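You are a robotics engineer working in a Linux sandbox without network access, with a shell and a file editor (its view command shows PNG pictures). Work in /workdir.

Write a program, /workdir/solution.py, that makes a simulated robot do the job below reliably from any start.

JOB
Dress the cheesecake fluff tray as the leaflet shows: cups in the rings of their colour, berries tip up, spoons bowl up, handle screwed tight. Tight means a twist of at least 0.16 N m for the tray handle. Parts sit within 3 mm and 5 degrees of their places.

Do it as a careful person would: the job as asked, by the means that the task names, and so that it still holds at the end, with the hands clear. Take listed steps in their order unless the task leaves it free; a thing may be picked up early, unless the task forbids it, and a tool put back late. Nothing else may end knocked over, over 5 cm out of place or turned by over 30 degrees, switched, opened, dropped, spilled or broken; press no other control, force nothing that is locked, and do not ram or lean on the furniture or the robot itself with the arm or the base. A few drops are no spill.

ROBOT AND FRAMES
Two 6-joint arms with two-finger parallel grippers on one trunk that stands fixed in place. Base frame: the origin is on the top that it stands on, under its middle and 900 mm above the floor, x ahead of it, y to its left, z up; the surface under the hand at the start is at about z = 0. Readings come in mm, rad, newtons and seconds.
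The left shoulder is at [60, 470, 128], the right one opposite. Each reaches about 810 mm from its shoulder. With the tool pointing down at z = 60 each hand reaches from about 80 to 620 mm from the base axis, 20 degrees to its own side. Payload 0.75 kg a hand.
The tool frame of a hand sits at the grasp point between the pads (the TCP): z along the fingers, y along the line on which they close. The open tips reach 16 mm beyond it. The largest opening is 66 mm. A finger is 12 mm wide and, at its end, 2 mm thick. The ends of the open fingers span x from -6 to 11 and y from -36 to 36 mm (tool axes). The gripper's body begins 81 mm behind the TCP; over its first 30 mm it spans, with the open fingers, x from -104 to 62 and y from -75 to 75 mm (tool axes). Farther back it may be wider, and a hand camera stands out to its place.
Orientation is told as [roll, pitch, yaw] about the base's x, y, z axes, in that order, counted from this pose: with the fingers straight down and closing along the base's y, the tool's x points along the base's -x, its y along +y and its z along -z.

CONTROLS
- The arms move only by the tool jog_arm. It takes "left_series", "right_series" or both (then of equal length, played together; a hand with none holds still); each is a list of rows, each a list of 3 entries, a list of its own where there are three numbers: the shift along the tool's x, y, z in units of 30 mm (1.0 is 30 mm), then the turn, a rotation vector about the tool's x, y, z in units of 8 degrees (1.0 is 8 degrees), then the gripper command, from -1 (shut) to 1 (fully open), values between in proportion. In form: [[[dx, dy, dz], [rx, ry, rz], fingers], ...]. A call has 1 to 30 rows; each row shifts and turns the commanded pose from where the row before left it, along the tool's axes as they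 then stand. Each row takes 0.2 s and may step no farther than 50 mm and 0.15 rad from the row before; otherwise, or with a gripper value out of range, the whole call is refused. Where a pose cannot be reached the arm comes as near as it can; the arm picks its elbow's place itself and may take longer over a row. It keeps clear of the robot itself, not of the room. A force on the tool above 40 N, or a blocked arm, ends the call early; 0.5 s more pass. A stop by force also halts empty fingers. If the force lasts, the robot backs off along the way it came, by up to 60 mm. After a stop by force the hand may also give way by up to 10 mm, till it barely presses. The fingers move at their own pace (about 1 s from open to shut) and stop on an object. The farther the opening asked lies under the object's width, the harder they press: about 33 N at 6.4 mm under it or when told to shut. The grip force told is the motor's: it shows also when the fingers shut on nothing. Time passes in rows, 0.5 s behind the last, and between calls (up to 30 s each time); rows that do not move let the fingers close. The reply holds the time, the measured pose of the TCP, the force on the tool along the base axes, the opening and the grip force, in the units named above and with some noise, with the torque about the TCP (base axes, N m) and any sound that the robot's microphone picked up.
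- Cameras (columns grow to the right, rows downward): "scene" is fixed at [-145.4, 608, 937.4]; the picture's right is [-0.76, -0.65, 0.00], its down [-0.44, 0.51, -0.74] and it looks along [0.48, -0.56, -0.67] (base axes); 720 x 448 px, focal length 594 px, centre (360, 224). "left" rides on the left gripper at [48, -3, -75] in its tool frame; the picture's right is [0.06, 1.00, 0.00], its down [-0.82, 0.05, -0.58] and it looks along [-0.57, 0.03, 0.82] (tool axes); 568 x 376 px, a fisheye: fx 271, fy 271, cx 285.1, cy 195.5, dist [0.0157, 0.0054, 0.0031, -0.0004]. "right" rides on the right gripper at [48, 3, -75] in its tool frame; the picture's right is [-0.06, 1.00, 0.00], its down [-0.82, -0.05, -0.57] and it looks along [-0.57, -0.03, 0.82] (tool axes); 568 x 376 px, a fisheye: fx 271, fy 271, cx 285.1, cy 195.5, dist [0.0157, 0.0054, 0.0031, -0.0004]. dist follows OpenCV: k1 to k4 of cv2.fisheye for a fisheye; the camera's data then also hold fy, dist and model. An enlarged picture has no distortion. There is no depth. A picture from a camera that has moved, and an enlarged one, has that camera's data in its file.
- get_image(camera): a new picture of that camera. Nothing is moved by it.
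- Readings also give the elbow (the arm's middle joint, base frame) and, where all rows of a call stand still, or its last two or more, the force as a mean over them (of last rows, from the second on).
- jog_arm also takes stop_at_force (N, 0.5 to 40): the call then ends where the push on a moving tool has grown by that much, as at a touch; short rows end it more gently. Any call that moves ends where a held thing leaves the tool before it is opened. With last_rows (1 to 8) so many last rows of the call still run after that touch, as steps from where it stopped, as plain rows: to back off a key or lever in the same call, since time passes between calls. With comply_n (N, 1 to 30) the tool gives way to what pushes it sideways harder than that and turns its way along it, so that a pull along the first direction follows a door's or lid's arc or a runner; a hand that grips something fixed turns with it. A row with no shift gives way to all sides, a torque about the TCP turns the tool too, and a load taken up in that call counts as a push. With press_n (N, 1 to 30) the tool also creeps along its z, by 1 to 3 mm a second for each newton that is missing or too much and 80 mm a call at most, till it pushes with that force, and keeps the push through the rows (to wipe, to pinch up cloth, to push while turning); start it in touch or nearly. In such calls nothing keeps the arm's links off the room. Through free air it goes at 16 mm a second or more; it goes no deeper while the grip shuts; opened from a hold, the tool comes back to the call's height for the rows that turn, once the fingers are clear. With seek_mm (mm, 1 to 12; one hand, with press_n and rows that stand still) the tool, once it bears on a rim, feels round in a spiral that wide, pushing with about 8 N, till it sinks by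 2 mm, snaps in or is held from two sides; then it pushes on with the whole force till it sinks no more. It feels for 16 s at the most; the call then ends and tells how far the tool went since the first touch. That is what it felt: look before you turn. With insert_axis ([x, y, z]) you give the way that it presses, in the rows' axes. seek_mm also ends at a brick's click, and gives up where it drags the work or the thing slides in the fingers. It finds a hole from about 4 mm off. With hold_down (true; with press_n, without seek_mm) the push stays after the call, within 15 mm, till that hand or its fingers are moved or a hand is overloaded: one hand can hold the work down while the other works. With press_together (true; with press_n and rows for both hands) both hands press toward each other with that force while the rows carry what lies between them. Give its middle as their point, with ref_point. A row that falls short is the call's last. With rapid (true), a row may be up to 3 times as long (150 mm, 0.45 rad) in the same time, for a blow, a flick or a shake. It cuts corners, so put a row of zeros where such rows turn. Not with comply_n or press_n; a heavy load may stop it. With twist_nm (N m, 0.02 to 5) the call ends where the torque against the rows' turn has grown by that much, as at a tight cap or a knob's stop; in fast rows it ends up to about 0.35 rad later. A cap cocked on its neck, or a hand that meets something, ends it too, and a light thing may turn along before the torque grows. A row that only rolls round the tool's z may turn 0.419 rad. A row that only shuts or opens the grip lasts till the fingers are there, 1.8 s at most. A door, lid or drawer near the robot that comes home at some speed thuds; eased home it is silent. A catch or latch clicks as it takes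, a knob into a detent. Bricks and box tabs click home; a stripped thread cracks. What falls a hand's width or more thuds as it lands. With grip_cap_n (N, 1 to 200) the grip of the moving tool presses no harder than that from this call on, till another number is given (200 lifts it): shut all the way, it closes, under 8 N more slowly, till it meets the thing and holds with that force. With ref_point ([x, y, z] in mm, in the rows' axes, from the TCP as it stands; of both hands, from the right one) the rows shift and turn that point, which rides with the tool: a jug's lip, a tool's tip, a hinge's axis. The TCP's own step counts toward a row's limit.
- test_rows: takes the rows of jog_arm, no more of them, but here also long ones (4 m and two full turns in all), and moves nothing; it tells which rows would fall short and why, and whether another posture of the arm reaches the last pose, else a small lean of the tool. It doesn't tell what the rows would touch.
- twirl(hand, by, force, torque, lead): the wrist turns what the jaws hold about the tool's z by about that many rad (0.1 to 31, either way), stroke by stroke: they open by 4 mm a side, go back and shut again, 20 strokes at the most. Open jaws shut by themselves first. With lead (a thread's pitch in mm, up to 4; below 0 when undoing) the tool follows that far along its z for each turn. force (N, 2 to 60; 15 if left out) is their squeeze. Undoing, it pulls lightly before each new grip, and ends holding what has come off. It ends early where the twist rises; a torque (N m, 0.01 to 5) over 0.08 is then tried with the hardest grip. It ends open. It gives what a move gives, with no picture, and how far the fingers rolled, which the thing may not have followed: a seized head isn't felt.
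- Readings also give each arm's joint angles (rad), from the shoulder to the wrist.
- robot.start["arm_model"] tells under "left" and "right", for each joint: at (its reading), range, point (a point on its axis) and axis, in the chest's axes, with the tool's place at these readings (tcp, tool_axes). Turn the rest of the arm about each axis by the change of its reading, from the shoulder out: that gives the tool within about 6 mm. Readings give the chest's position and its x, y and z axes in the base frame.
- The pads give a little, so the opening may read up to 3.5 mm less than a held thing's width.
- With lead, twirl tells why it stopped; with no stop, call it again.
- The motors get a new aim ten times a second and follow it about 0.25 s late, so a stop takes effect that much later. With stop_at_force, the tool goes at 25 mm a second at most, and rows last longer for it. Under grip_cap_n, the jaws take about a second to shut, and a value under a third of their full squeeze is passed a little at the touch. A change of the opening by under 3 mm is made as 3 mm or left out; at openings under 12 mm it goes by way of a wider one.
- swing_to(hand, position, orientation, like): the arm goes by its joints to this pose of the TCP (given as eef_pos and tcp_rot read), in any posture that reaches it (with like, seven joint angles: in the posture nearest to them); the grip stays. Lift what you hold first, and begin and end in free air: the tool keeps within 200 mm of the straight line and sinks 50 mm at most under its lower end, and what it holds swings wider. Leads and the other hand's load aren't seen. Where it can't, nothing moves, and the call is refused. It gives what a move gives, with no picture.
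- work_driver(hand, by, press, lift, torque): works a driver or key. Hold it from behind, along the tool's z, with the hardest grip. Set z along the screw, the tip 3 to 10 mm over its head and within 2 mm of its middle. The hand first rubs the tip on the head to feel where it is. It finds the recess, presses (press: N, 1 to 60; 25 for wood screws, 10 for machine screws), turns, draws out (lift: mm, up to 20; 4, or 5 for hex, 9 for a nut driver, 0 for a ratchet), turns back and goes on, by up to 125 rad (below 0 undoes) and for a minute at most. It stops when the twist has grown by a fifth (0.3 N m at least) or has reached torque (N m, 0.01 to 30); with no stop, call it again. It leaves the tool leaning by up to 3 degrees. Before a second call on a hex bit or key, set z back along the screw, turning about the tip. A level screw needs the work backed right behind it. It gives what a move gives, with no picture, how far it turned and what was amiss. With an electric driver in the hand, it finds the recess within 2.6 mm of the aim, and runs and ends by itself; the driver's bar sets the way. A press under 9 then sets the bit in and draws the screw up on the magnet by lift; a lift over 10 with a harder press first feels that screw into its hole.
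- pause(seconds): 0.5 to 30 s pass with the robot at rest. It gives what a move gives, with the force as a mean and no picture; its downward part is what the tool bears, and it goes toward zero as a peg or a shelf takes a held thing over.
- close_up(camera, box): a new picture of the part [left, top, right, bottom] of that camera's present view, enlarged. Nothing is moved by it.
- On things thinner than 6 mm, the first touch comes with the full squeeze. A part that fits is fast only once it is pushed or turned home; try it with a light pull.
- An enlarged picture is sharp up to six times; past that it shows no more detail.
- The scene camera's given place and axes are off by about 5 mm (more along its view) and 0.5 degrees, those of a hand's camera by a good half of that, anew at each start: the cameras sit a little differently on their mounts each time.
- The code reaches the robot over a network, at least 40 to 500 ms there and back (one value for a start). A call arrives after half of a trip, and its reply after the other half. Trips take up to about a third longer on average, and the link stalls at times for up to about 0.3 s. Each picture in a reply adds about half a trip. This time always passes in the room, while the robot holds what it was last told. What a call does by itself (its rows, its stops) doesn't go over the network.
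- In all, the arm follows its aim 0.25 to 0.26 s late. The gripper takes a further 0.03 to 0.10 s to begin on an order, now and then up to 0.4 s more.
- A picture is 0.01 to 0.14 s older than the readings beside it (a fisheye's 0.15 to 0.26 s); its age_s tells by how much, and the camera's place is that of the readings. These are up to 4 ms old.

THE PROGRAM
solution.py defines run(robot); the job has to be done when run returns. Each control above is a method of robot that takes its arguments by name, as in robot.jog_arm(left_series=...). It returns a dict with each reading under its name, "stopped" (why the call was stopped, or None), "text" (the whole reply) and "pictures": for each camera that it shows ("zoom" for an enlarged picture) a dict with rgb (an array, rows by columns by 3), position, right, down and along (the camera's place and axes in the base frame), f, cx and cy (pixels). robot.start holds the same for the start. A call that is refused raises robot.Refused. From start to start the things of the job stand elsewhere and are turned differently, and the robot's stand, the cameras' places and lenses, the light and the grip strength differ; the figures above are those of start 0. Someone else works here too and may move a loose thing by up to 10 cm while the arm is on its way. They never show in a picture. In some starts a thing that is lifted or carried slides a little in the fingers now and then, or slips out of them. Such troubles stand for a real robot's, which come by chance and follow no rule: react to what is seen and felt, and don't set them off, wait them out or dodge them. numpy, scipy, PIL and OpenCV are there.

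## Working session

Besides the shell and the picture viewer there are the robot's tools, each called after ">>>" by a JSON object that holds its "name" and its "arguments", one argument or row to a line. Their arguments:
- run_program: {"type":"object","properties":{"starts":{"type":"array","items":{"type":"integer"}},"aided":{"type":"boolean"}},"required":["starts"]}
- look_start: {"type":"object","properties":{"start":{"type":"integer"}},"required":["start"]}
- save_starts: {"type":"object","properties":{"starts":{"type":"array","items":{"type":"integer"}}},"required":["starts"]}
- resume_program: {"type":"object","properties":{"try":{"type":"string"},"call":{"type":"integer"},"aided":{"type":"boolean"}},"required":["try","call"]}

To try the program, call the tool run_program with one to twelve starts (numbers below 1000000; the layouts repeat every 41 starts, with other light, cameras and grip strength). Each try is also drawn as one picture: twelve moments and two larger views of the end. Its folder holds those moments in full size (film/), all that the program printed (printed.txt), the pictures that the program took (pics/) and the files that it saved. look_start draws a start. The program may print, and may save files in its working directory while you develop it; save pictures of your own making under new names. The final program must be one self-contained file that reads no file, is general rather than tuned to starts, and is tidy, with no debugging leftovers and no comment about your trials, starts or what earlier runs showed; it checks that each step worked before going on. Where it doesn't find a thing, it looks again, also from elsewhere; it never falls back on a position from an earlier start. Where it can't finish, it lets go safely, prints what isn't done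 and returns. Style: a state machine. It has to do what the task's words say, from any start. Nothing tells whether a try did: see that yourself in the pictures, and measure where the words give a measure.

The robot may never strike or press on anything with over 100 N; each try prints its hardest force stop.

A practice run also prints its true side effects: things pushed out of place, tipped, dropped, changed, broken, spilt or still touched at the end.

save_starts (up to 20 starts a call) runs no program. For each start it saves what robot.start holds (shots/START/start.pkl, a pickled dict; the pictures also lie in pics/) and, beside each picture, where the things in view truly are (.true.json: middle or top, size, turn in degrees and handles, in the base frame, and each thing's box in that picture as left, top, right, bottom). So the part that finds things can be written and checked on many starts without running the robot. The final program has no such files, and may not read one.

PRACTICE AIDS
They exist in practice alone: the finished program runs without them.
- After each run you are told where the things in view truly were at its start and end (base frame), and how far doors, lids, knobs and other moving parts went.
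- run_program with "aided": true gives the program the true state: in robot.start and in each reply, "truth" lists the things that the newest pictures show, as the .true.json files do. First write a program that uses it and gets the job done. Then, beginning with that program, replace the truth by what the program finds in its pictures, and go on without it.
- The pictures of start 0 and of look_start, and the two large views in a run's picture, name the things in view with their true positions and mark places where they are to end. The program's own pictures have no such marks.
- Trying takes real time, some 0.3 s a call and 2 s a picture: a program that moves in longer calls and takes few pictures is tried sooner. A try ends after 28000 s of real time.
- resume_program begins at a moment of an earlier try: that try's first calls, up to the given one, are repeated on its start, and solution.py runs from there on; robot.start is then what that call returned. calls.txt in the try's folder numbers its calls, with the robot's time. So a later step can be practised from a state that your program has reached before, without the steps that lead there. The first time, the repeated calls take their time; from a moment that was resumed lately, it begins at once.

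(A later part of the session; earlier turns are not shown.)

```bash
cd /workdir && cat src/40_tray.py src/45_shapes.py
```

```text
# ---------------------------------------------------------------- the tray and the fingers in a picture

BOARD = 64.0                # height of the board that everything stands on
DECK = BOARD + 18.0         # the tray's upper face
TRAY_RADIUS, RING_RADIUS = 120.0, 29.0
WELLS = 80.0 * around(6)    # tray frame: origin on the deck, x through a vanilla ring
SLEEVES = 104.0 * around(12)[1::2]


def tray_outline():
    """Points of the rings' outer edges and of the deck's rim, with the way to the blue side."""
    spokes, rim = around(48), around(144)
    points = np.vstack([well + RING_RADIUS * spokes for well in WELLS] + [TRAY_RADIUS * rim])
    return points, np.vstack([spokes] * 6 + [-rim]), np.arange(len(points)) >= 6 * len(spokes)


def spot_tray(view):
    """The tray's rough pose from a plan view of the picture, or None."""
    cell, half = 3.0, 150
    ticks = np.arange(-half, half + 1) * cell
    middle = view.hit(view.centre, DECK)
    middle = view.eye + unit(middle - view.eye) * [1, 1, 0] * min(np.linalg.norm(middle - view.eye), 1500) * 0.8
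    grid = np.stack(np.meshgrid(ticks + middle[0], ticks + middle[1], [DECK], indexing="ij"), -1)[:, :, 0]
    pixels = view.project(grid)
    plan = view.colours(pixels)
    lit = view.contains(pixels) & (plan.mean(-1) > 55)
    blue = lit & (warmth(plan) < -0.06) & (warmth(plan) > -0.75)
    evidence = (blue * 1.0 - (lit & (warmth(plan) > 0))).astype(np.float32)
    offsets = np.stack(np.meshgrid(ticks[half - 45:half + 46], ticks[half - 45:half + 46], indexing="ij"), -1)
    best = (0.0, None)
    for angle in np.radians(np.arange(0, 60, 5)):
        wells = WELLS @ rot(UP * angle).T
        ring = np.linalg.norm(offsets[:, :, None] - wells[:, :2], axis=-1).min(-1) < RING_RADIUS
        pattern = np.where(ring, -1.2, np.where(np.linalg.norm(offsets, axis=-1) < TRAY_RADIUS, 1.0, -0.4))
        match = cv2.matchTemplate(evidence, pattern.astype(np.float32), cv2.TM_CCORR) / np.abs(pattern).sum()
        i, j = np.unravel_index(match.argmax(), match.shape)
        if match[i, j] > best[0]:
            best = (match[i, j], frame(grid[i + 45, j + 45], rot(UP * angle)))
    return best[1] if best[0] > 0.33 else None


def fit_tray(view, pose):
    """Fits the tray's edges in a picture. Gives its pose, the information on that and the share found."""
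    points, blue_side, is_rim = tray_outline()
    for reach in (12, 8, 4, 2, 2):
        world, outward = apply(pose, points), blue_side @ pose[:3, :3].T
        lines = Profiles(view, world, np.cross(outward, UP), outward, reach)
        pixels, strength, warm, blue = lines.best(-lines.slope(warmth(lines.rgb)))
        expected = lines.in_view & ~(is_rim & (np.sum((world - view.eye) * outward, 1) > 0))
        found = (expected & (strength > 0.12) & (warmth(blue) < warmth(warm) - 0.15) & (warmth(blue) < 0.03)
                 & (blue.mean(1) > 45) & (warm.mean(1) > 40))
        if found.sum() < 20:
            return pose, np.zeros((6, 6)), 0.0
        pose, misfit, information = align(view, pose, world[found], pixels[found], lines.normal[found],
                                          max(0.5, reach / 5), [15, 15, 15, 0.1, 0.1, 0.1])
    return pose, information, np.sum(np.abs(misfit) < 0.8) / expected.sum()


def finger_outline(opening):
    """The edges of the fingertips that the hand's camera sees: points, tangents and outward ways, tool frame."""
    parts = []
    for side in (-1, 1):
        y = side * opening / 2
        for corner, tangent, outward, steps in (
                ([-0.83, y, 15.3], [-0.363, side * 0.102, -1], [0, -side, 0], np.linspace(2, 30, 24)),
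                ([-0.83, y, 15.3], [1, 0, 0], [0, -side, 0], np.linspace(2, 8, 6)),
                ([9.23, y + side * 1.65, 15.3], [0.19, side * 0.467, -1], [1, 0, 0.3], np.linspace(2, 22, 24))):
            parts += [(np.array(corner) + step * np.array(tangent), tangent, outward) for step in steps]
    return [np.array(column, float) for column in zip(*parts)]


def fit_fingers(views, mount):
    """The camera's pose on the tool and the information on it, from pictures with the fingers open."""
    points, tangents, outward = finger_outline(views[0].opening)
    blend = View.__new__(View)
    blend.__dict__.update(views[0].__dict__, pose=mount, rgb=np.mean([view.rgb for view in views], 0))
    hand = frame(mount[:3, 3])
    local = points - mount[:3, 3]
    for reach in (18, 8, 3, 2):
        world = apply(hand, local)
        lines = Profiles(blend, world, tangents, outward, reach)
        pixels, strength, _, _ = lines.best(lines.slope(np.log(lines.rgb.mean(-1) + 25)))
        found = strength > 0.1
        hand, misfit, information = align(blend, hand, world[found], pixels[found], lines.normal[found],
                                          max(0.5, reach / 5), [4, 4, 4, 0.007, 0.007, 0.007])
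    if np.sum(np.abs(misfit) < 0.8) < 0.7 * len(points):
        return None
    return frame(mount[:3, 3]) @ invert(hand) @ mount, loosen(information, 0.15, 0.002)


def loosen(information, shift, turn):
    """The information left when an error of this size is added to a pose."""
    extra = np.diag([shift] * 3 + [turn] * 3) ** 2
    return np.linalg.solve(np.eye(6) + information @ extra, information)


def sighting(view, tray, seen, information):
    """Where the camera stood, given that the tray stands at one pose and was seen at another."""
    correction = tray @ invert(seen)
    camera = correction @ view.pose
    to_tray = np.kron(np.eye(2), correction[:3, :3].T) @ lever(tray[:3, 3] - camera[:3, 3])
    return view.angles, camera, to_tray.T @ loosen(information, 0.12, 0.0007) @ to_tray


# ---------------------------------------------------------------- things and their outlines

class Shape:
    """A solid lofted about z from (radius, height) levels, with its foot at the origin.

    rings are circles (radius, height) that show as lines, and glass is a clear shape round it.
    With thickness, the half thickness along x at each level, the sections are flat bars.
    """

    def __init__(self, levels, rings=(), thickness=None, glass=None, red=False, facets=36):
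        radii, heights = np.array(levels, float).T
        run = np.r_[0, np.cumsum(np.hypot(np.diff(radii), np.diff(heights)))]
        marks = np.unique(np.concatenate([np.linspace(a, b, int((b - a) / 3) + 2) for a, b in zip(run, run[1:])]))
        self.radii, self.heights = np.interp(marks, run, radii), np.interp(marks, run, heights)
        self.radius, self.height, self.red, self.flat = radii.max(), heights.max(), red, thickness is not None
        self.glass = glass
        if self.flat:
            widths = np.c_[np.interp(marks, run, thickness), self.radii, 0 * marks]
            sections = widths[:, None] * [[1, 1, 0], [-1, 1, 0], [-1, -1, 0], [1, -1, 0]]
        else:
            sections = self.radii[:, None, None] * around(facets)
        self.mesh = sections + self.heights[:, None, None] * UP
        beside = np.roll(self.mesh, -1, 1)
        normals = unit(np.cross(beside[:-1] - self.mesh[1:], beside[1:] - self.mesh[:-1]))
        caps = np.broadcast_to(UP, normals[:1].shape)
        self.normals = np.concatenate([-caps, normals, caps])
        self.rings = np.reshape([radius * around(facets) + height * UP for radius, height in rings], (-1, facets, 3))

    def edges(self, eye):
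        """Middles, spans and outward ways of the edges that show from an eye in the shape's frame."""
        mesh, normals = self.mesh, self.normals
        front = np.sum(normals * (eye - np.concatenate([mesh[:1], mesh])), -1) > 0
        level = front[:-1] != front[1:]
        upright = (front != np.roll(front, 1, 1))[1:-1]
        starts = np.vstack([mesh[level], mesh[:-1][upright], self.rings.reshape(-1, 3)])
        ends = np.vstack([np.roll(mesh, -1, 1)[level], mesh[1:][upright], np.roll(self.rings, -1, 1).reshape(-1, 3)])
        outward = np.vstack([(normals[:-1] + normals[1:])[level], (normals + np.roll(normals, 1, 1))[1:-1][upright],
                             self.rings.reshape(-1, 3) * [1, 1, 0]])
        own = (starts + ends) / 2, ends - starts, unit(outward)
        return [np.vstack(pair) for pair in zip(own, self.glass.edges(eye))] if self.glass else own

    def hides(self, eye, points, slack):
        """Which points lie behind the solid, grown by slack; all in the shape's frame."""
        way = points - eye
        nearest = -(way[:, :2] @ eye[:2]) / (np.sum(way[:, :2] ** 2, 1) + 1e-9)
        shares = np.c_[nearest, (self.heights - eye[2]) / (way[:, 2:] + 1e-9)]
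        probes = eye + shares[..., None] * way[:, None]
        radius = np.interp(probes[..., 2], self.heights, self.radii)
        inside = (np.hypot(probes[..., 0], probes[..., 1]) < radius + slack) & (shares > 0)
        inside &= (probes[..., 2] > self.heights[0] - 0.01) & (probes[..., 2] < self.height + 0.01)
        return np.any(inside & ((1 - shares) * np.linalg.norm(way, axis=1)[:, None] > 1.0), 1)


CUP = Shape([(20.2, 0), (20.2, 14), (22.6, 19), (24.7, 26), (25.8, 32), (26.3, 38), (26.3, 62.5), (22.5, 66.6)],
            [(26.6, 62.5)], glass=Shape([(24.5, 18), (27.2, 27), (28.2, 36), (28.2, 62)]))
BERRY = Shape([(8, 0), (11.8, 3), (13.5, 9), (13.2, 15), (11.5, 21.5), (7.7, 27), (3.5, 31), (0.8, 32.3)], red=True)
SPOON = Shape([(3.9, 0), (3.5, 28), (2.5, 73), (6, 76), (9, 81.5), (10, 88), (9, 94.5), (6, 100), (2.2, 102.6)],
              thickness=[1.25, 1.25, 1.25, 0.9, 0.7, 0.7, 0.7, 0.7, 0.6])
HANDLE = Shape([(9, 0), (9, 12), (5, 19), (5, 111), (10, 112), (14, 118), (15, 132), (12, 142)],
               [(9, 12), (12, 142)])
TUBE = Shape([(9, 0), (9, 26)], [(8.8, 26), (5.6, 26), (4.5, 25)], facets=24)
SLEEVE = Shape([(7.9, 0), (7.9, 28)], [(7.9, 28), (6.5, 28), (4.6, 26.5)], facets=24)
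RING = Shape([(29, -0.1), (29, 0)], [(22.6, 0)], facets=48)
PLATE = Shape([(120, -10), (120, 0)], [(120, 0)], facets=144)
STUD = Shape([(11.1, 0), (11.1, 3.5), (4, 3.6), (4, 16)], [(11.1, 3.5)], facets=24)


def behind_fingers(view, points):
    """Which points the fingers of the hand that took the picture hide."""
    planes = np.array([[0, 0, 1, 16.5], [-1, 0, 0.4, 8.5], [1, 0, 0.26, 14.7],
                       [0, -1, -0.1, -0.8], [0, 1, 0.48, 10.5], [0, 0, -1, 70]])
    hidden = np.zeros(len(points), bool)
    for side in (-1, 1):
        local = apply(invert(view.hand), np.vstack([view.eye, points])) * [1, side, 1] - [0, view.opening / 2, 0]
        beyond = local @ planes[:, :3].T - planes[:, 3]
        at_eye, at_point = beyond[0], beyond[1:]
        share = at_eye / (at_eye - at_point + 1e-9)
        enter = np.where(at_eye > 0, np.where(at_point > 0, 2, share), 0).max(1)
        hidden |= enter < np.where(at_point > 0, share, 1).min(1)
    return hidden


def redness(rgb):
    return np.log((rgb[..., 0] + 8) / (rgb[..., 1] + 8))


def red_mask(view):
    """How surely each pixel shows a berry; its seeds are filled in."""
    mask = np.clip((redness(cv2.GaussianBlur(view.rgb, (0, 0), 0.6)) - 0.35) / 0.6, 0, 1)
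    size = 2 * int(view.focal / 100) + 1
    return cv2.morphologyEx(mask, cv2.MORPH_CLOSE, cv2.getStructuringElement(cv2.MORPH_ELLIPSE, (size, size)))


def gradients(image):
    return cv2.Sobel(image, cv2.CV_32F, 1, 0) / 8, cv2.Sobel(image, cv2.CV_32F, 0, 1) / 8


def edge_field(view, red, blur=0):
    """The sharp edges of a picture as vectors at twice their angle; with red, the outward ways of red patches."""
    if (red, blur) not in view.fields:
        if blur:
            field = cv2.GaussianBlur(edge_field(view, red), (0, 0), blur) * np.hypot(1, blur)
        elif red:
            field = -4 * np.stack(gradients(cv2.GaussianBlur(red_mask(view), (0, 0), 1.0)), -1)
        else:
            mix = np.float32([[0.33, 1.5, 0], [0.34, -1.5, 1.5], [0.33, 0, -1.5]])
            gx, gy = gradients(cv2.GaussianBlur(np.log(view.rgb + 20) @ mix, (0, 0), 0.9))
            power = np.sum(gx ** 2 + gy ** 2, -1)
            around_it = cv2.GaussianBlur(power, (0, 0), 2.5) + 4 * np.percentile(power, 35) + 1e-6
            way = unit(np.stack([np.sum(gx ** 2 - gy ** 2, -1), np.sum(2 * gx * gy, -1)], -1))
            field = way * np.clip(power / around_it - 0.7, 0, 1.5)[..., None]
        view.fields[red, blur] = field.astype(np.float32)
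    return view.fields[red, blur]


class Outline:
    """The edges that parts (shape, pose) should show in a picture, and how they move with a twist about origin."""

    def __init__(self, view, parts, origin, others=()):
        self.view, self.red = view, parts[0][0].red
        pieces = []
        for shape, pose in parts:
            points, spans, outward = shape.edges(apply(invert(pose), view.eye))
            pieces.append((apply(pose, points), spans @ pose[:3, :3].T, outward @ pose[:3, :3].T))
        points, spans, outward = (np.vstack(column) for column in zip(*pieces))
        pixels = view.project(points)
        spans = view.project(points + spans / 2) - view.project(points - spans / 2)
        lengths = np.linalg.norm(spans, axis=1)
        keep = view.contains(pixels)
        for shape, pose in parts:
            if not shape.flat:
                keep &= ~shape.hides(*(apply(invert(pose), p) for p in (view.eye, points)), -0.6)
        whole = np.sum(lengths[keep | ~view.contains(pixels)])
        keep &= ~behind_fingers(view, points)
        for shape, pose in others:
            if keep.any() and in_the_way(view.eye, points[keep], pose[:3, 3] + pose[:3, 2] * shape.height / 2,
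                                         np.hypot(shape.radius, shape.height / 2)):
                keep &= ~shape.hides(*(apply(invert(pose), p) for p in (view.eye, points)), 0.5)
        self.points, self.pixels, self.lengths = points[keep], pixels[keep], lengths[keep]
        self.shown = self.lengths.sum() / (whole + 1e-9)
        shifts = np.stack([view.project(self.points + 0.1 * axis) - self.pixels for axis in np.eye(3)], -1) * 10
        self.motion = np.concatenate([shifts, np.cross((self.points - origin)[:, None], shifts)], -1)
        normals = unit(spans[keep, ::-1] * [1, -1])
        self.normals = normals * np.sign(np.einsum("nk,nkj,nj->n", normals, shifts, outward[keep]) + 1e-9)[:, None]
        x, y = self.normals.T
        self.probes = self.normals if self.red else np.c_[x ** 2 - y ** 2, 2 * x * y]
        self.across = np.einsum("nk,nkj->nj", self.normals, self.motion)

    def response(self, pixels, blur=0):
        """How well the picture's edges agree with each edge of the outline, put at these pixels."""
        field = self.view.colours(pixels, edge_field(self.view, self.red, blur))
        return np.einsum("...nk,nk->...n", field, self.probes) * self.view.contains(pixels, 1)

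    def nearest_edges(self, reach):
        """For each edge, how far off along its normal the picture shows one, and how strongly."""
        offsets = np.arange(-2 * reach - 1.5, 2 * reach + 1.6, 0.5)
        response = np.maximum(self.response(self.pixels + offsets[:, None, None] * self.normals), 0)
        peak = np.clip((response * np.exp(-0.5 * (offsets / reach) ** 2)[:, None]).argmax(0), 3, len(offsets) - 4)
        window = peak + np.arange(-3, 4)[:, None]
        near = np.take_along_axis(response, window, 0) ** 2
        return np.sum(near * offsets[window], 0) / (near.sum(0) + 1e-9), np.minimum(np.sqrt(near.max(0)) / 0.5, 1)


def in_the_way(eye, points, centre, radius):
    way = points - eye
    share = np.clip(way @ (centre - eye) / np.sum(way ** 2, 1), 0, 1)
    return np.linalg.norm(eye + share[:, None] * way - centre, axis=1).min() < radius


def covariance(shift, turn, axes=np.eye(3)):
    """The covariance of a twist with these standard deviations along and about the given axes."""
    basis = np.kron(np.eye(2), axes) * np.r_[np.broadcast_to(shift, 3), np.broadcast_to(turn, 3)]
    return basis @ basis.T + 1e-10 * np.eye(6)


class Fit:
    """Where a picture shows rigid parts (shape, pose) that are expected, with some doubt, to stand about pose.

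    Holds the pose found, the information on it, the share of the outline that is in view
    (shown) and the share of that which the picture bears out (score).
    """

    TRIALS = 2500

    def __init__(self, view, parts, pose, doubt, others=()):
        self.view, self.expected, self.others = view, pose, others
        self.parts = [(shape, invert(pose) @ place) for shape, place in parts]
        self.stiffness = np.linalg.inv(doubt)
        self.pose, self.information, self.score, self.shown = pose, np.zeros((6, 6)), 0.0, 0.0
        self.grain = max(1.0, view.scale(pose[:3, 3]) / 4)
        outline = self.outline()
        if len(outline.points) >= 12:
            self.pose = nudge(pose, self._search(outline, doubt))
            self._refine()

    def outline(self):
        return Outline(self.view, [(shape, self.pose @ place) for shape, place in self.parts],
                       self.pose[:3, 3], self.others)

    def _search(self, outline, doubt):
        """The best of many twists, tried ever closer round the best so far on an ever sharper picture."""
        random = np.random.default_rng(0)
        weights = outline.lengths / outline.lengths.sum()
        effect = (outline.across.T * weights) @ outline.across
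        blur = int(np.clip(np.sqrt(np.trace(effect @ doubt)) / 4, 1, 8))
        twists, scatter = np.zeros((1, 6)), 1.6 * doubt
        for blur in (blur, (blur + 1) // 2, (blur + 3) // 4, 1):
            steps = random.normal(size=(self.TRIALS, 6)) @ np.linalg.cholesky(scatter).T
            twists = np.vstack([twists, twists[np.arange(self.TRIALS) % len(twists)] + steps])
            moved = (twists @ outline.motion.reshape(-1, 6).T).reshape(len(twists), -1, 2) + outline.pixels
            merit = np.minimum(outline.response(moved, blur), 1.0) @ weights
            merit = merit - 0.006 * np.sum(twists @ self.stiffness * twists, 1)
            twists = twists[np.argsort(-merit)[:40]]
            scatter = np.linalg.inv(4 * self.stiffness + effect / (0.7 * blur) ** 2)
        return twists[0]

    def _refine(self):
        for reach in np.array([2.5, 2.0, 1.5, 1.5]) * self.grain:
            outline = self.outline()
            if len(outline.points) < 12:
                self.score = 0.0
                return
            offsets, strength = outline.nearest_edges(reach)
            weights = strength * np.minimum(outline.lengths / 12, 1)
            twist, drift = np.zeros(6), difference(self.pose, self.expected)
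            for _ in range(5):
                misfit = offsets - outline.across @ twist
                weighted = outline.across.T * weights / (0.6 * self.grain ** 2 + misfit ** 2)
                self.information = weighted @ outline.across
                twist = np.linalg.solve(self.information + self.stiffness, weighted @ offsets - self.stiffness @ drift)
            self.pose = nudge(self.pose, twist)
            borne_out = strength * np.exp(-0.5 * (misfit / (1.2 * self.grain)) ** 2)
            self.score, self.shown = float(borne_out @ outline.lengths / outline.lengths.sum()), outline.shown


def observe(views, parts, pose, doubt, others=()):
    """Weighs what several pictures show of the parts. Gives their pose, the doubt left and the mean score."""
    camera_doubt = covariance(1.3, 0.006)
    parts = [(shape, invert(pose) @ place) for shape, place in parts]
    borne_out = shown = 0.0
    for view in views:
        fit = Fit(view, [(shape, pose @ place) for shape, place in parts], pose, doubt + camera_doubt, others)
        borne_out, shown = borne_out + fit.score * fit.shown, shown + fit.shown
        if fit.score > 0.3 and fit.shown > 0.3:
            pose = nudge(pose, doubt @ np.linalg.solve(doubt + camera_doubt, difference(fit.pose, pose)))
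            doubt = np.linalg.inv(np.linalg.inv(doubt) + loosen(fit.information, 1.3, 0.006))
    return pose, doubt, borne_out / max(shown, 0.8)


def scan(views, shapes, pose, reach, others=(), count=12):
    """Slides shapes level, up to reach each way from pose. Gives (merit, pose) where they suit the pictures best."""
    step, tile = 2.5, 12
    tiles = np.ceil(2 * np.asarray(reach) / (step * tile)).astype(int) * [1, 1]
    cells = (np.stack(np.meshgrid(*map(np.arange, tiles * tile), indexing="ij"), -1) - (tiles * tile - 1) / 2) * step
    merit = np.zeros(cells.shape[:2])
    for i, j in np.ndindex(*tiles):
        block = np.s_[i * tile:(i + 1) * tile, j * tile:(j + 1) * tile]
        middle = cells[block].mean((0, 1))
        place, shown = shifted(pose, np.r_[middle, 0]), 0.0
        for view in views:
            if not view.contains(view.project(apply(place, UP * shapes[0].height / 2)), -15):
                continue
            outline = Outline(view, [(shape, place) for shape in shapes], place[:3, 3], others)
            if outline.shown > 0.25:
                moved = outline.pixels + np.einsum("nkj,abj->abnk", outline.motion[..., :2], cells[block] - middle)
                blur = max(1, round(view.scale(place[:3, 3]) * step / 2.5))
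                response = np.clip(outline.response(moved, blur), -0.5, 1.0)
                merit[block] += outline.shown * response @ outline.lengths / outline.lengths.sum()
                shown += outline.shown
        merit[block] /= shown + 0.3
    peaks = np.argwhere(merit == cv2.dilate(merit, np.ones((7, 7))))
    peaks = sorted(map(tuple, peaks), key=lambda peak: -merit[peak])[:count]
    return [(merit[peak], shifted(pose, np.r_[cells[peak], 0])) for peak in peaks]
```

```bash
cd /workdir && cat src/50_room.py src/60_parts.py
```

```text
# ---------------------------------------------------------------- keeping clear

BACK_WALL, SIDE_WALL = 545.0, 640.0    # the room left to the arms: ahead of the robot and to either side
WAY_MARGIN = 11.0                      # clearance kept on the way, mm


def hand_spheres(opening):
    """Spheres (x, y, z, radius) that cover the gripper, tool frame."""
    spheres = []
    for depth in (0, 5, 11, 18, 26, 35, 45, 55, 66, 78):
        xs = np.linspace(-0.8 - 0.4 * min(depth, 68), 9.2 + 0.26 * min(depth, 68), 2 + depth // 15)
        ys = opening / 2 + np.linspace(0.1 * depth, 1.7 + 0.48 * depth, 2 + depth // 25)
        spheres += [(x, side * y, 15.3 - depth, 0.3) for x in xs for y in ys for side in (-1, 1)]
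    spheres += [(x, y, -82, 11) for x in (-10, 10) for y in range(-68, 69, 17)]
    spheres += [(50, 0, -84, 14), (32, 0, -92, 14), (0, 0, -125, 42), (0, 0, -160, 42), (0, 0, -200, 42)]
    spheres += [(x, 0, -114, 32) for x in (-45, -75, -102)]
    return np.array(spheres, float)


def arm_spheres(chain, angles):
    joints = chain.real(angles)[2]
    shares = np.linspace(0, 1, 8)[:, None]
    centres = np.vstack([joints[1] + (0.5 + shares / 2) * (joints[2] - joints[1]),
                         joints[2] + shares * (joints[4] - joints[2])])
    return np.c_[centres, np.full(len(centres), 42.0)]


def carried(pose, spheres):
    return np.c_[apply(pose, spheres[:, :3]), spheres[:, 3]]


def hand_at(point, azimuth, tilt):
    """The tool pose that has the fingertips at a point."""
    rotation = hand_rotation(azimuth, tilt)
    return frame(point - rotation @ PINCH, rotation)


def between(start, goal, stride=10.0):
    change = difference(goal, start)
    steps = int(max(np.linalg.norm(change[:3]), 150 * np.linalg.norm(change[3:])) / stride) + 1
    return [nudge(start, change * share) for share in np.linspace(0, 1, steps + 1)]


class Room:
    """What an arm has to keep clear of: a floor, the walls, upright posts (x, y, radius, top) and spheres."""

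    def __init__(self, floor, posts=(), spheres=()):
        self.floor = floor
        self.posts = np.reshape(posts, (-1, 4)).astype(float)
        self.spheres = np.reshape(spheres, (-1, 4)).astype(float)

    def clearance(self, spheres):
        x, y, z, radius = spheres.T
        gap = np.minimum.reduce([z - self.floor, BACK_WALL + 0.25 * (z - BOARD) - x, SIDE_WALL - np.abs(y)])
        if len(self.posts):
            beside = np.hypot(x[:, None] - self.posts[:, 0], y[:, None] - self.posts[:, 1]) - self.posts[:, 2]
            above = z[:, None] - self.posts[:, 3]
            apart = np.where((beside > 0) & (above > 0), np.hypot(beside, above), np.maximum(beside, above))
            gap = np.minimum(gap, apart.min(1))
        if len(self.spheres):
            apart = np.linalg.norm(spheres[:, None, :3] - self.spheres[:, :3], axis=-1) - self.spheres[:, 3]
            gap = np.minimum(gap, apart.min(1))
        return float((gap - radius).min())

    def along(self, poses, spheres):
        """The least clearance of spheres that ride with the tool through these poses."""
        return min(self.clearance(carried(pose, spheres)) for pose in poses)

    def route(self, arm, goal, spheres):
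        """Poses by which the hand, with these spheres, gets from where it is to the goal; None if there are none."""
        start = arm.pose
        ends = [(pose[:3, 3], self.along([pose], spheres) - 1.0) for pose in (start, goal)]

        def clear(pose):
            need = min([WAY_MARGIN] + [gap + 0.15 * np.linalg.norm(pose[:3, 3] - end) for end, gap in ends])
            return self.along([pose], spheres) >= need

        def passable(*poses):
            steps = [step for a, b in zip(poses, poses[1:]) for step in between(a, b)]
            return all(clear(step) for step in steps[2::4] + steps)

        def gates(end):
            """Poses above an end, some drawn in toward the shoulder or pushed out, that lead straight to it."""
            inward = unit((arm.chain.shoulder - end[:3, 3]) * [1, 1, 0])
            poses = [shifted(end, rise * UP + back * inward)
                     for rise in (0, 12, 25, 40, 55, 70, 90, 115, 145, 180) for back in (0, 30, 70, -40)]
            return [end] + [pose for pose in poses[1:] if arm.chain.strain(pose) < 0.995 and passable(end, pose)]

        def works(poses):
            path = arm.trace(poses) if passable(start, *poses) else None
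            return path is not None and min(self.clearance(arm_spheres(arm.chain, angles)) for angles in path) > 0

        if works([goal]):
            return [goal]
        sideways = np.cross(UP, unit((goal - start)[:3, 3] * [1, 1, 0]))
        options, entries = [], gates(goal)
        for first in gates(start):
            for last in entries:
                for detour in (0, 50, -50, 120, -120):
                    places = np.array([start[:3, 3], first[:3, 3], last[:3, 3], goal[:3, 3]])
                    legs = np.linalg.norm(np.diff(places, axis=0), axis=1)
                    options.append((legs.sum() + 0.5 * (legs[0] + legs[2]) + 1.5 * abs(detour), first, detour, last))
        for _, first, detour, last in sorted(options, key=lambda option: option[0])[:2500]:
            middle = [shifted(nudge(first, difference(last, first) / 2), detour * sideways)] if detour else []
            poses = [first] * (first is not start) + middle + [last] + [goal] * (last is not goal)
            if passable(first, *middle, last) and works(poses):
                return poses
        return None

    def postures(self, arm, choices, opening, rise):
        """Of (penalty, tool pose, ...) choices, those that the arm can take and leave upward, the best first."""
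        spheres, rated = hand_spheres(opening), []
        for choice in choices:
            penalty, pose = choice[:2]
            raised = shifted(pose, UP * rise)
            askew = abs(wrap(bearing(np.cross(pose[:3, 1], UP)) - bearing(pose[:3, 3] - arm.chain.shoulder)))
            gap = self.along([pose, shifted(pose, UP * 12), shifted(pose, UP * 25)], spheres) if askew < 1.9 else 0
            if gap > 2:
                strain = max(0.0, arm.chain.strain(raised) - 0.94)
                rated.append((min(gap, 9) - 100 * strain - 1.5 * askew - penalty, raised, choice))
        for _, raised, choice in sorted(rated, key=lambda entry: -entry[0]):
            if arm.reaches(raised, choice[1]):
                yield choice


def vantage(arm, point, azimuth, slant, distance):
    """The tool pose whose camera sees a point, clear of the fingers, from this far and this slant off the vertical."""
    rotation = hand_rotation(azimuth, slant - np.radians(12))
    way = heading(azimuth) * np.sin(slant) - UP * np.cos(slant)
    return frame(point - distance * way - rotation @ arm.chain.mount[:3, 3], rotation)


# ---------------------------------------------------------------- the parts and their places

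FLAVOURS = {"vanilla": (0.04, 0.14), "strawberry": (0.38, -0.04), "cocoa": (0.36, 0.28)}   # log R/G, log G/B


def tint(views, points):
    """The middling hue that pictures show at these points, as log R/G and log G/B."""
    colours = [np.full((1, 3), 255.0)]
    for view in views:
        pixels = view.project(points)
        colours.append(view.colours(pixels)[view.contains(pixels) & ~behind_fingers(view, points)])
    colours = np.vstack(colours)
    peak = colours.max(1)
    colours = colours[np.argsort(peak)[:max(8, np.sum(peak < 250))]] + 8
    return np.median(np.log(colours[:, :2] / colours[:, 1:]), 0)


def flavours(tints):
    """The flavour of each of up to six tints, two of each at the most."""
    names = [name for name in FLAVOURS for _ in range(2)]
    cost = [[np.sum((hue - FLAVOURS[name]) ** 2) for name in names] for hue in tints]
    return [names[column] for column in linear_sum_assignment(np.reshape(cost, (-1, 6)))[1]]


class Part:
    """A loose thing of the job: where it is believed to be, and how its kind is handled.

    Lengths are in mm. pinch is the height over its foot at which the fingertips take it, and
    tilts are the hand's leans for that in degrees, the best first. hover is how far back and up
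    from there the hand waits and looks. The part is aimed from the height over, above its seat,
    and lowered from the height low by way of depths. sure is the score of a fit that counts.
    """

    stand = None
    azimuths = np.radians(np.arange(0, 360, 10))
    force = 200
    sway = 0.01         # how far off upright it may stand, rad
    slide = (1.0, 0.6, 4.0), (0.008, 0.025, 0.0)    # how far it may sit off in the fingers: along, across, up

    def __init__(self, arm, pose):
        self.arm, self.pose, self.home = arm, pose, pose
        self.flavour = self.seat = None
        self.lost, self.searches = False, 0

    @property
    def middle(self):
        return apply(self.pose, UP * self.shape.height / 2)

    @property
    def tipped(self):
        return lean(self.pose) > np.radians(20)

    def spheres(self):
        """Spheres that cover the part and what it may slide by, in its own frame."""
        levels = zip(self.shape.radii[::2], self.shape.heights[::2])
        return np.array([[*(radius * spoke + height * UP), 2.0] for radius, height in [(8, -3), *levels]
                         for spoke in around(4 if radius < 8 else 10)])


class Cup(Part):
    name, count, shape, sure = "cup", 6, CUP, 0.43
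    pinch, tilts, opening, release, widths = 47.0, (33, 38, 28, 43), FULL_OPENING, FULL_OPENING, (50, 60)
    hover, lift, over, low, depths = (20, 53), 20, 28, 15, (-2,)
    tolerance = 3.0


class Spoon(Part):
    name, count, shape, sure = "spoon", 6, SPOON, 0.36
    pinch, tilts, opening, release, widths = 63.0, (48, 53, 43, 57), 30.0, 30.0, (0.3, 5)
    hover, lift, over, low, depths = (35, 20), 42, 46, 34, (21,)
    stand, azimuths, sway, tolerance = TUBE, np.radians([90, 270]), 0.05, 2.0
    slide = (0.5, 0.6, 4.0), (0.008, 0.008, 0.0)


class Berry(Part):
    name, count, shape, sure = "berry", 6, BERRY, 0.5
    pinch, tilts, opening, release, widths = 14.5, (38, 44, 32, 50), 42.0, 37.0, (20, 34)
    hover, lift, over, low, depths = (20, 26), 20, 26, 8, (0,)
    force, tolerance = 6.3, 2.0
    slide = (0.5, 0.6, 4.0), (0.005, 0.005, 0.0)


class Handle(Part):
    name, count, shape, sure = "handle", 1, HANDLE, 0.45
    pinch, tilts, opening, release, widths = 124.0, (26, 30, 22, 34), 44.0, 42.0, (24, 33)
    hover, lift, over, low, depths = (15, 50), 30, 24, 13, (0,)
    tolerance = 3.0
    slide = (1.0, 0.6, 4.0), (0.008, 0.012, 0.0)


class Seat:
    """A place on the tray for one part, as the point where its foot goes in the tray's frame."""

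    def __init__(self, kind, place, flavour=None, rests_on=None):
        self.kind, self.place, self.flavour, self.rests_on = kind, place, flavour, rests_on
        self.part, self.attempts = None, 0

    def __str__(self):
        return " ".join(filter(None, [self.flavour, self.kind.name]))


def post(shape, pose):
    """The upright post (x, y, radius, top) that holds a shape."""
    points = apply(pose, (shape.glass or shape).mesh.reshape(-1, 3))
    centre = (points.min(0) + points.max(0))[:2] / 2
    top = apply(pose, shape.mesh.reshape(-1, 3))[:, 2].max()
    return [*centre, np.linalg.norm(points[:, :2] - centre, axis=1).max(), max(top, points[:, 2].max())]


class Table:
    """What is known of the tray, its seats, the parts and the stands they came in."""

    DISH = 60.5         # height of the hollow in the fluff over a cup's foot
    WELL = 9.0          # depth of a ring's well
    THREAD = 9.0        # height over the deck at which the handle rests before it is screwed down
    BOSS = 3.0          # and after

    def __init__(self, tray):
        self.tray, self.seats, self.parts, self.stands = tray, [], [], []

    def lay_seats(self, ring_flavours):
        cups = [Seat(Cup, well - UP * self.WELL, flavour) for well, flavour in zip(WELLS, ring_flavours)]
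        self.seats = (cups + [Seat(Spoon, sleeve + UP * 0.5) for sleeve in SLEEVES]
                      + [Seat(Berry, cup.place + UP * self.DISH, rests_on=cup) for cup in cups]
                      + [Seat(Handle, UP * self.THREAD)])

    def spot(self, seat):
        return apply(self.tray, seat.place)

    def move_tray(self, tray):
        for part in self.parts:
            if part.seat:
                part.pose = tray @ invert(self.tray) @ part.pose
        self.tray = tray

    def fittings(self):
        """The tray's own shapes and the cups seated in it."""
        return ([(PLATE, self.tray), (STUD, self.tray)] + [(RING, self.tray @ frame(well)) for well in WELLS]
                + [(SLEEVE, self.tray @ frame(sleeve)) for sleeve in SLEEVES]
                + [(CUP, part.pose) for part in self.parts if part.seat and isinstance(part, Cup)])

    def loose(self, *without):
        """All other shapes, but for these parts."""
        return self.stands + [(part.shape, part.pose) for part in self.parts
                              if part not in without and not (part.seat and isinstance(part, Cup))]

    def solids(self, *without):
        gone = [part.pose for part in without if part]
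        return [solid for solid in self.fittings() if not any(solid[1] is pose for pose in gone)] + self.loose(*without)

    def sight_tray(self, view, spot, extra=()):
        """How the tray lies round a spot as one picture shows it: the move from where it is believed, or None."""
        near, far = [], []
        for shape, pose in self.fittings():
            (near if shape is PLATE or span(pose[:3, 3], spot) < 90 else far).append((shape, pose))
        for spread in (2.5, 7.0):
            fit = Fit(view, near, frame(spot), covariance([spread, spread, 2], 0.002 * spread), far + list(extra))
            if fit.score > 0.38:
                return fit.pose @ frame(-spot)
        return None

    def is_free(self, pose, shape, *without):
        """Whether a shape at this pose stands clear of all that is known."""
        x, y, radius, _ = post(shape, pose)
        posts = np.array([post(*solid) for solid in self.solids(*without)])
        return np.all(np.hypot(posts[:, 0] - x, posts[:, 1] - y) > 0.8 * (posts[:, 2] + radius))

    def find_standing(self, kind, views, centre, reach, *without):
        """(score, pose) of what the pictures show of this kind standing on the board, the best first."""
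        shapes = [kind.shape] + [kind.stand] * (kind.stand is not None)
        others, found = self.solids(*without), []
        for yaw in np.radians([0, 60, 120] if kind.shape.flat else [0]):
            for _, pose in scan(views, shapes, spun(frame([centre[0], centre[1], BOARD]), yaw), reach, others):
                if self.is_free(pose, kind.shape, *without) and on_wood(views, pose, kind.shape.radius):
                    doubt = covariance([3, 3, 0.5], [0.003, 0.003, 0.25 * kind.shape.flat])
                    pose, _, score = observe(views, [(shape, pose) for shape in shapes], pose, doubt, others)
                    found.append((score, pose))
        best = []
        for score, pose in sorted(found, key=lambda entry: -entry[0]):
            if all(span(pose[:3, 3], other[:3, 3]) > 1.7 * kind.shape.radius for _, other in best):
                best.append((score, upright(pose)))
        return best


def on_wood(views, pose, radius):
    """Whether the pictures show the board round a foot."""
    points = apply(pose, (radius + 4) * around(24))
    shares = [0.0]
    for view in views:
        pixels = view.project(points)
        rgb = view.colours(pixels)[view.contains(pixels) & ~behind_fingers(view, points)]
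        if len(rgb) > 12:
            shares.append(np.mean((rgb.mean(1) > 45) & (warmth(rgb) > 0.25) | (rgb[:, 0] > 245)))
    return max(shares) > 0.65
```

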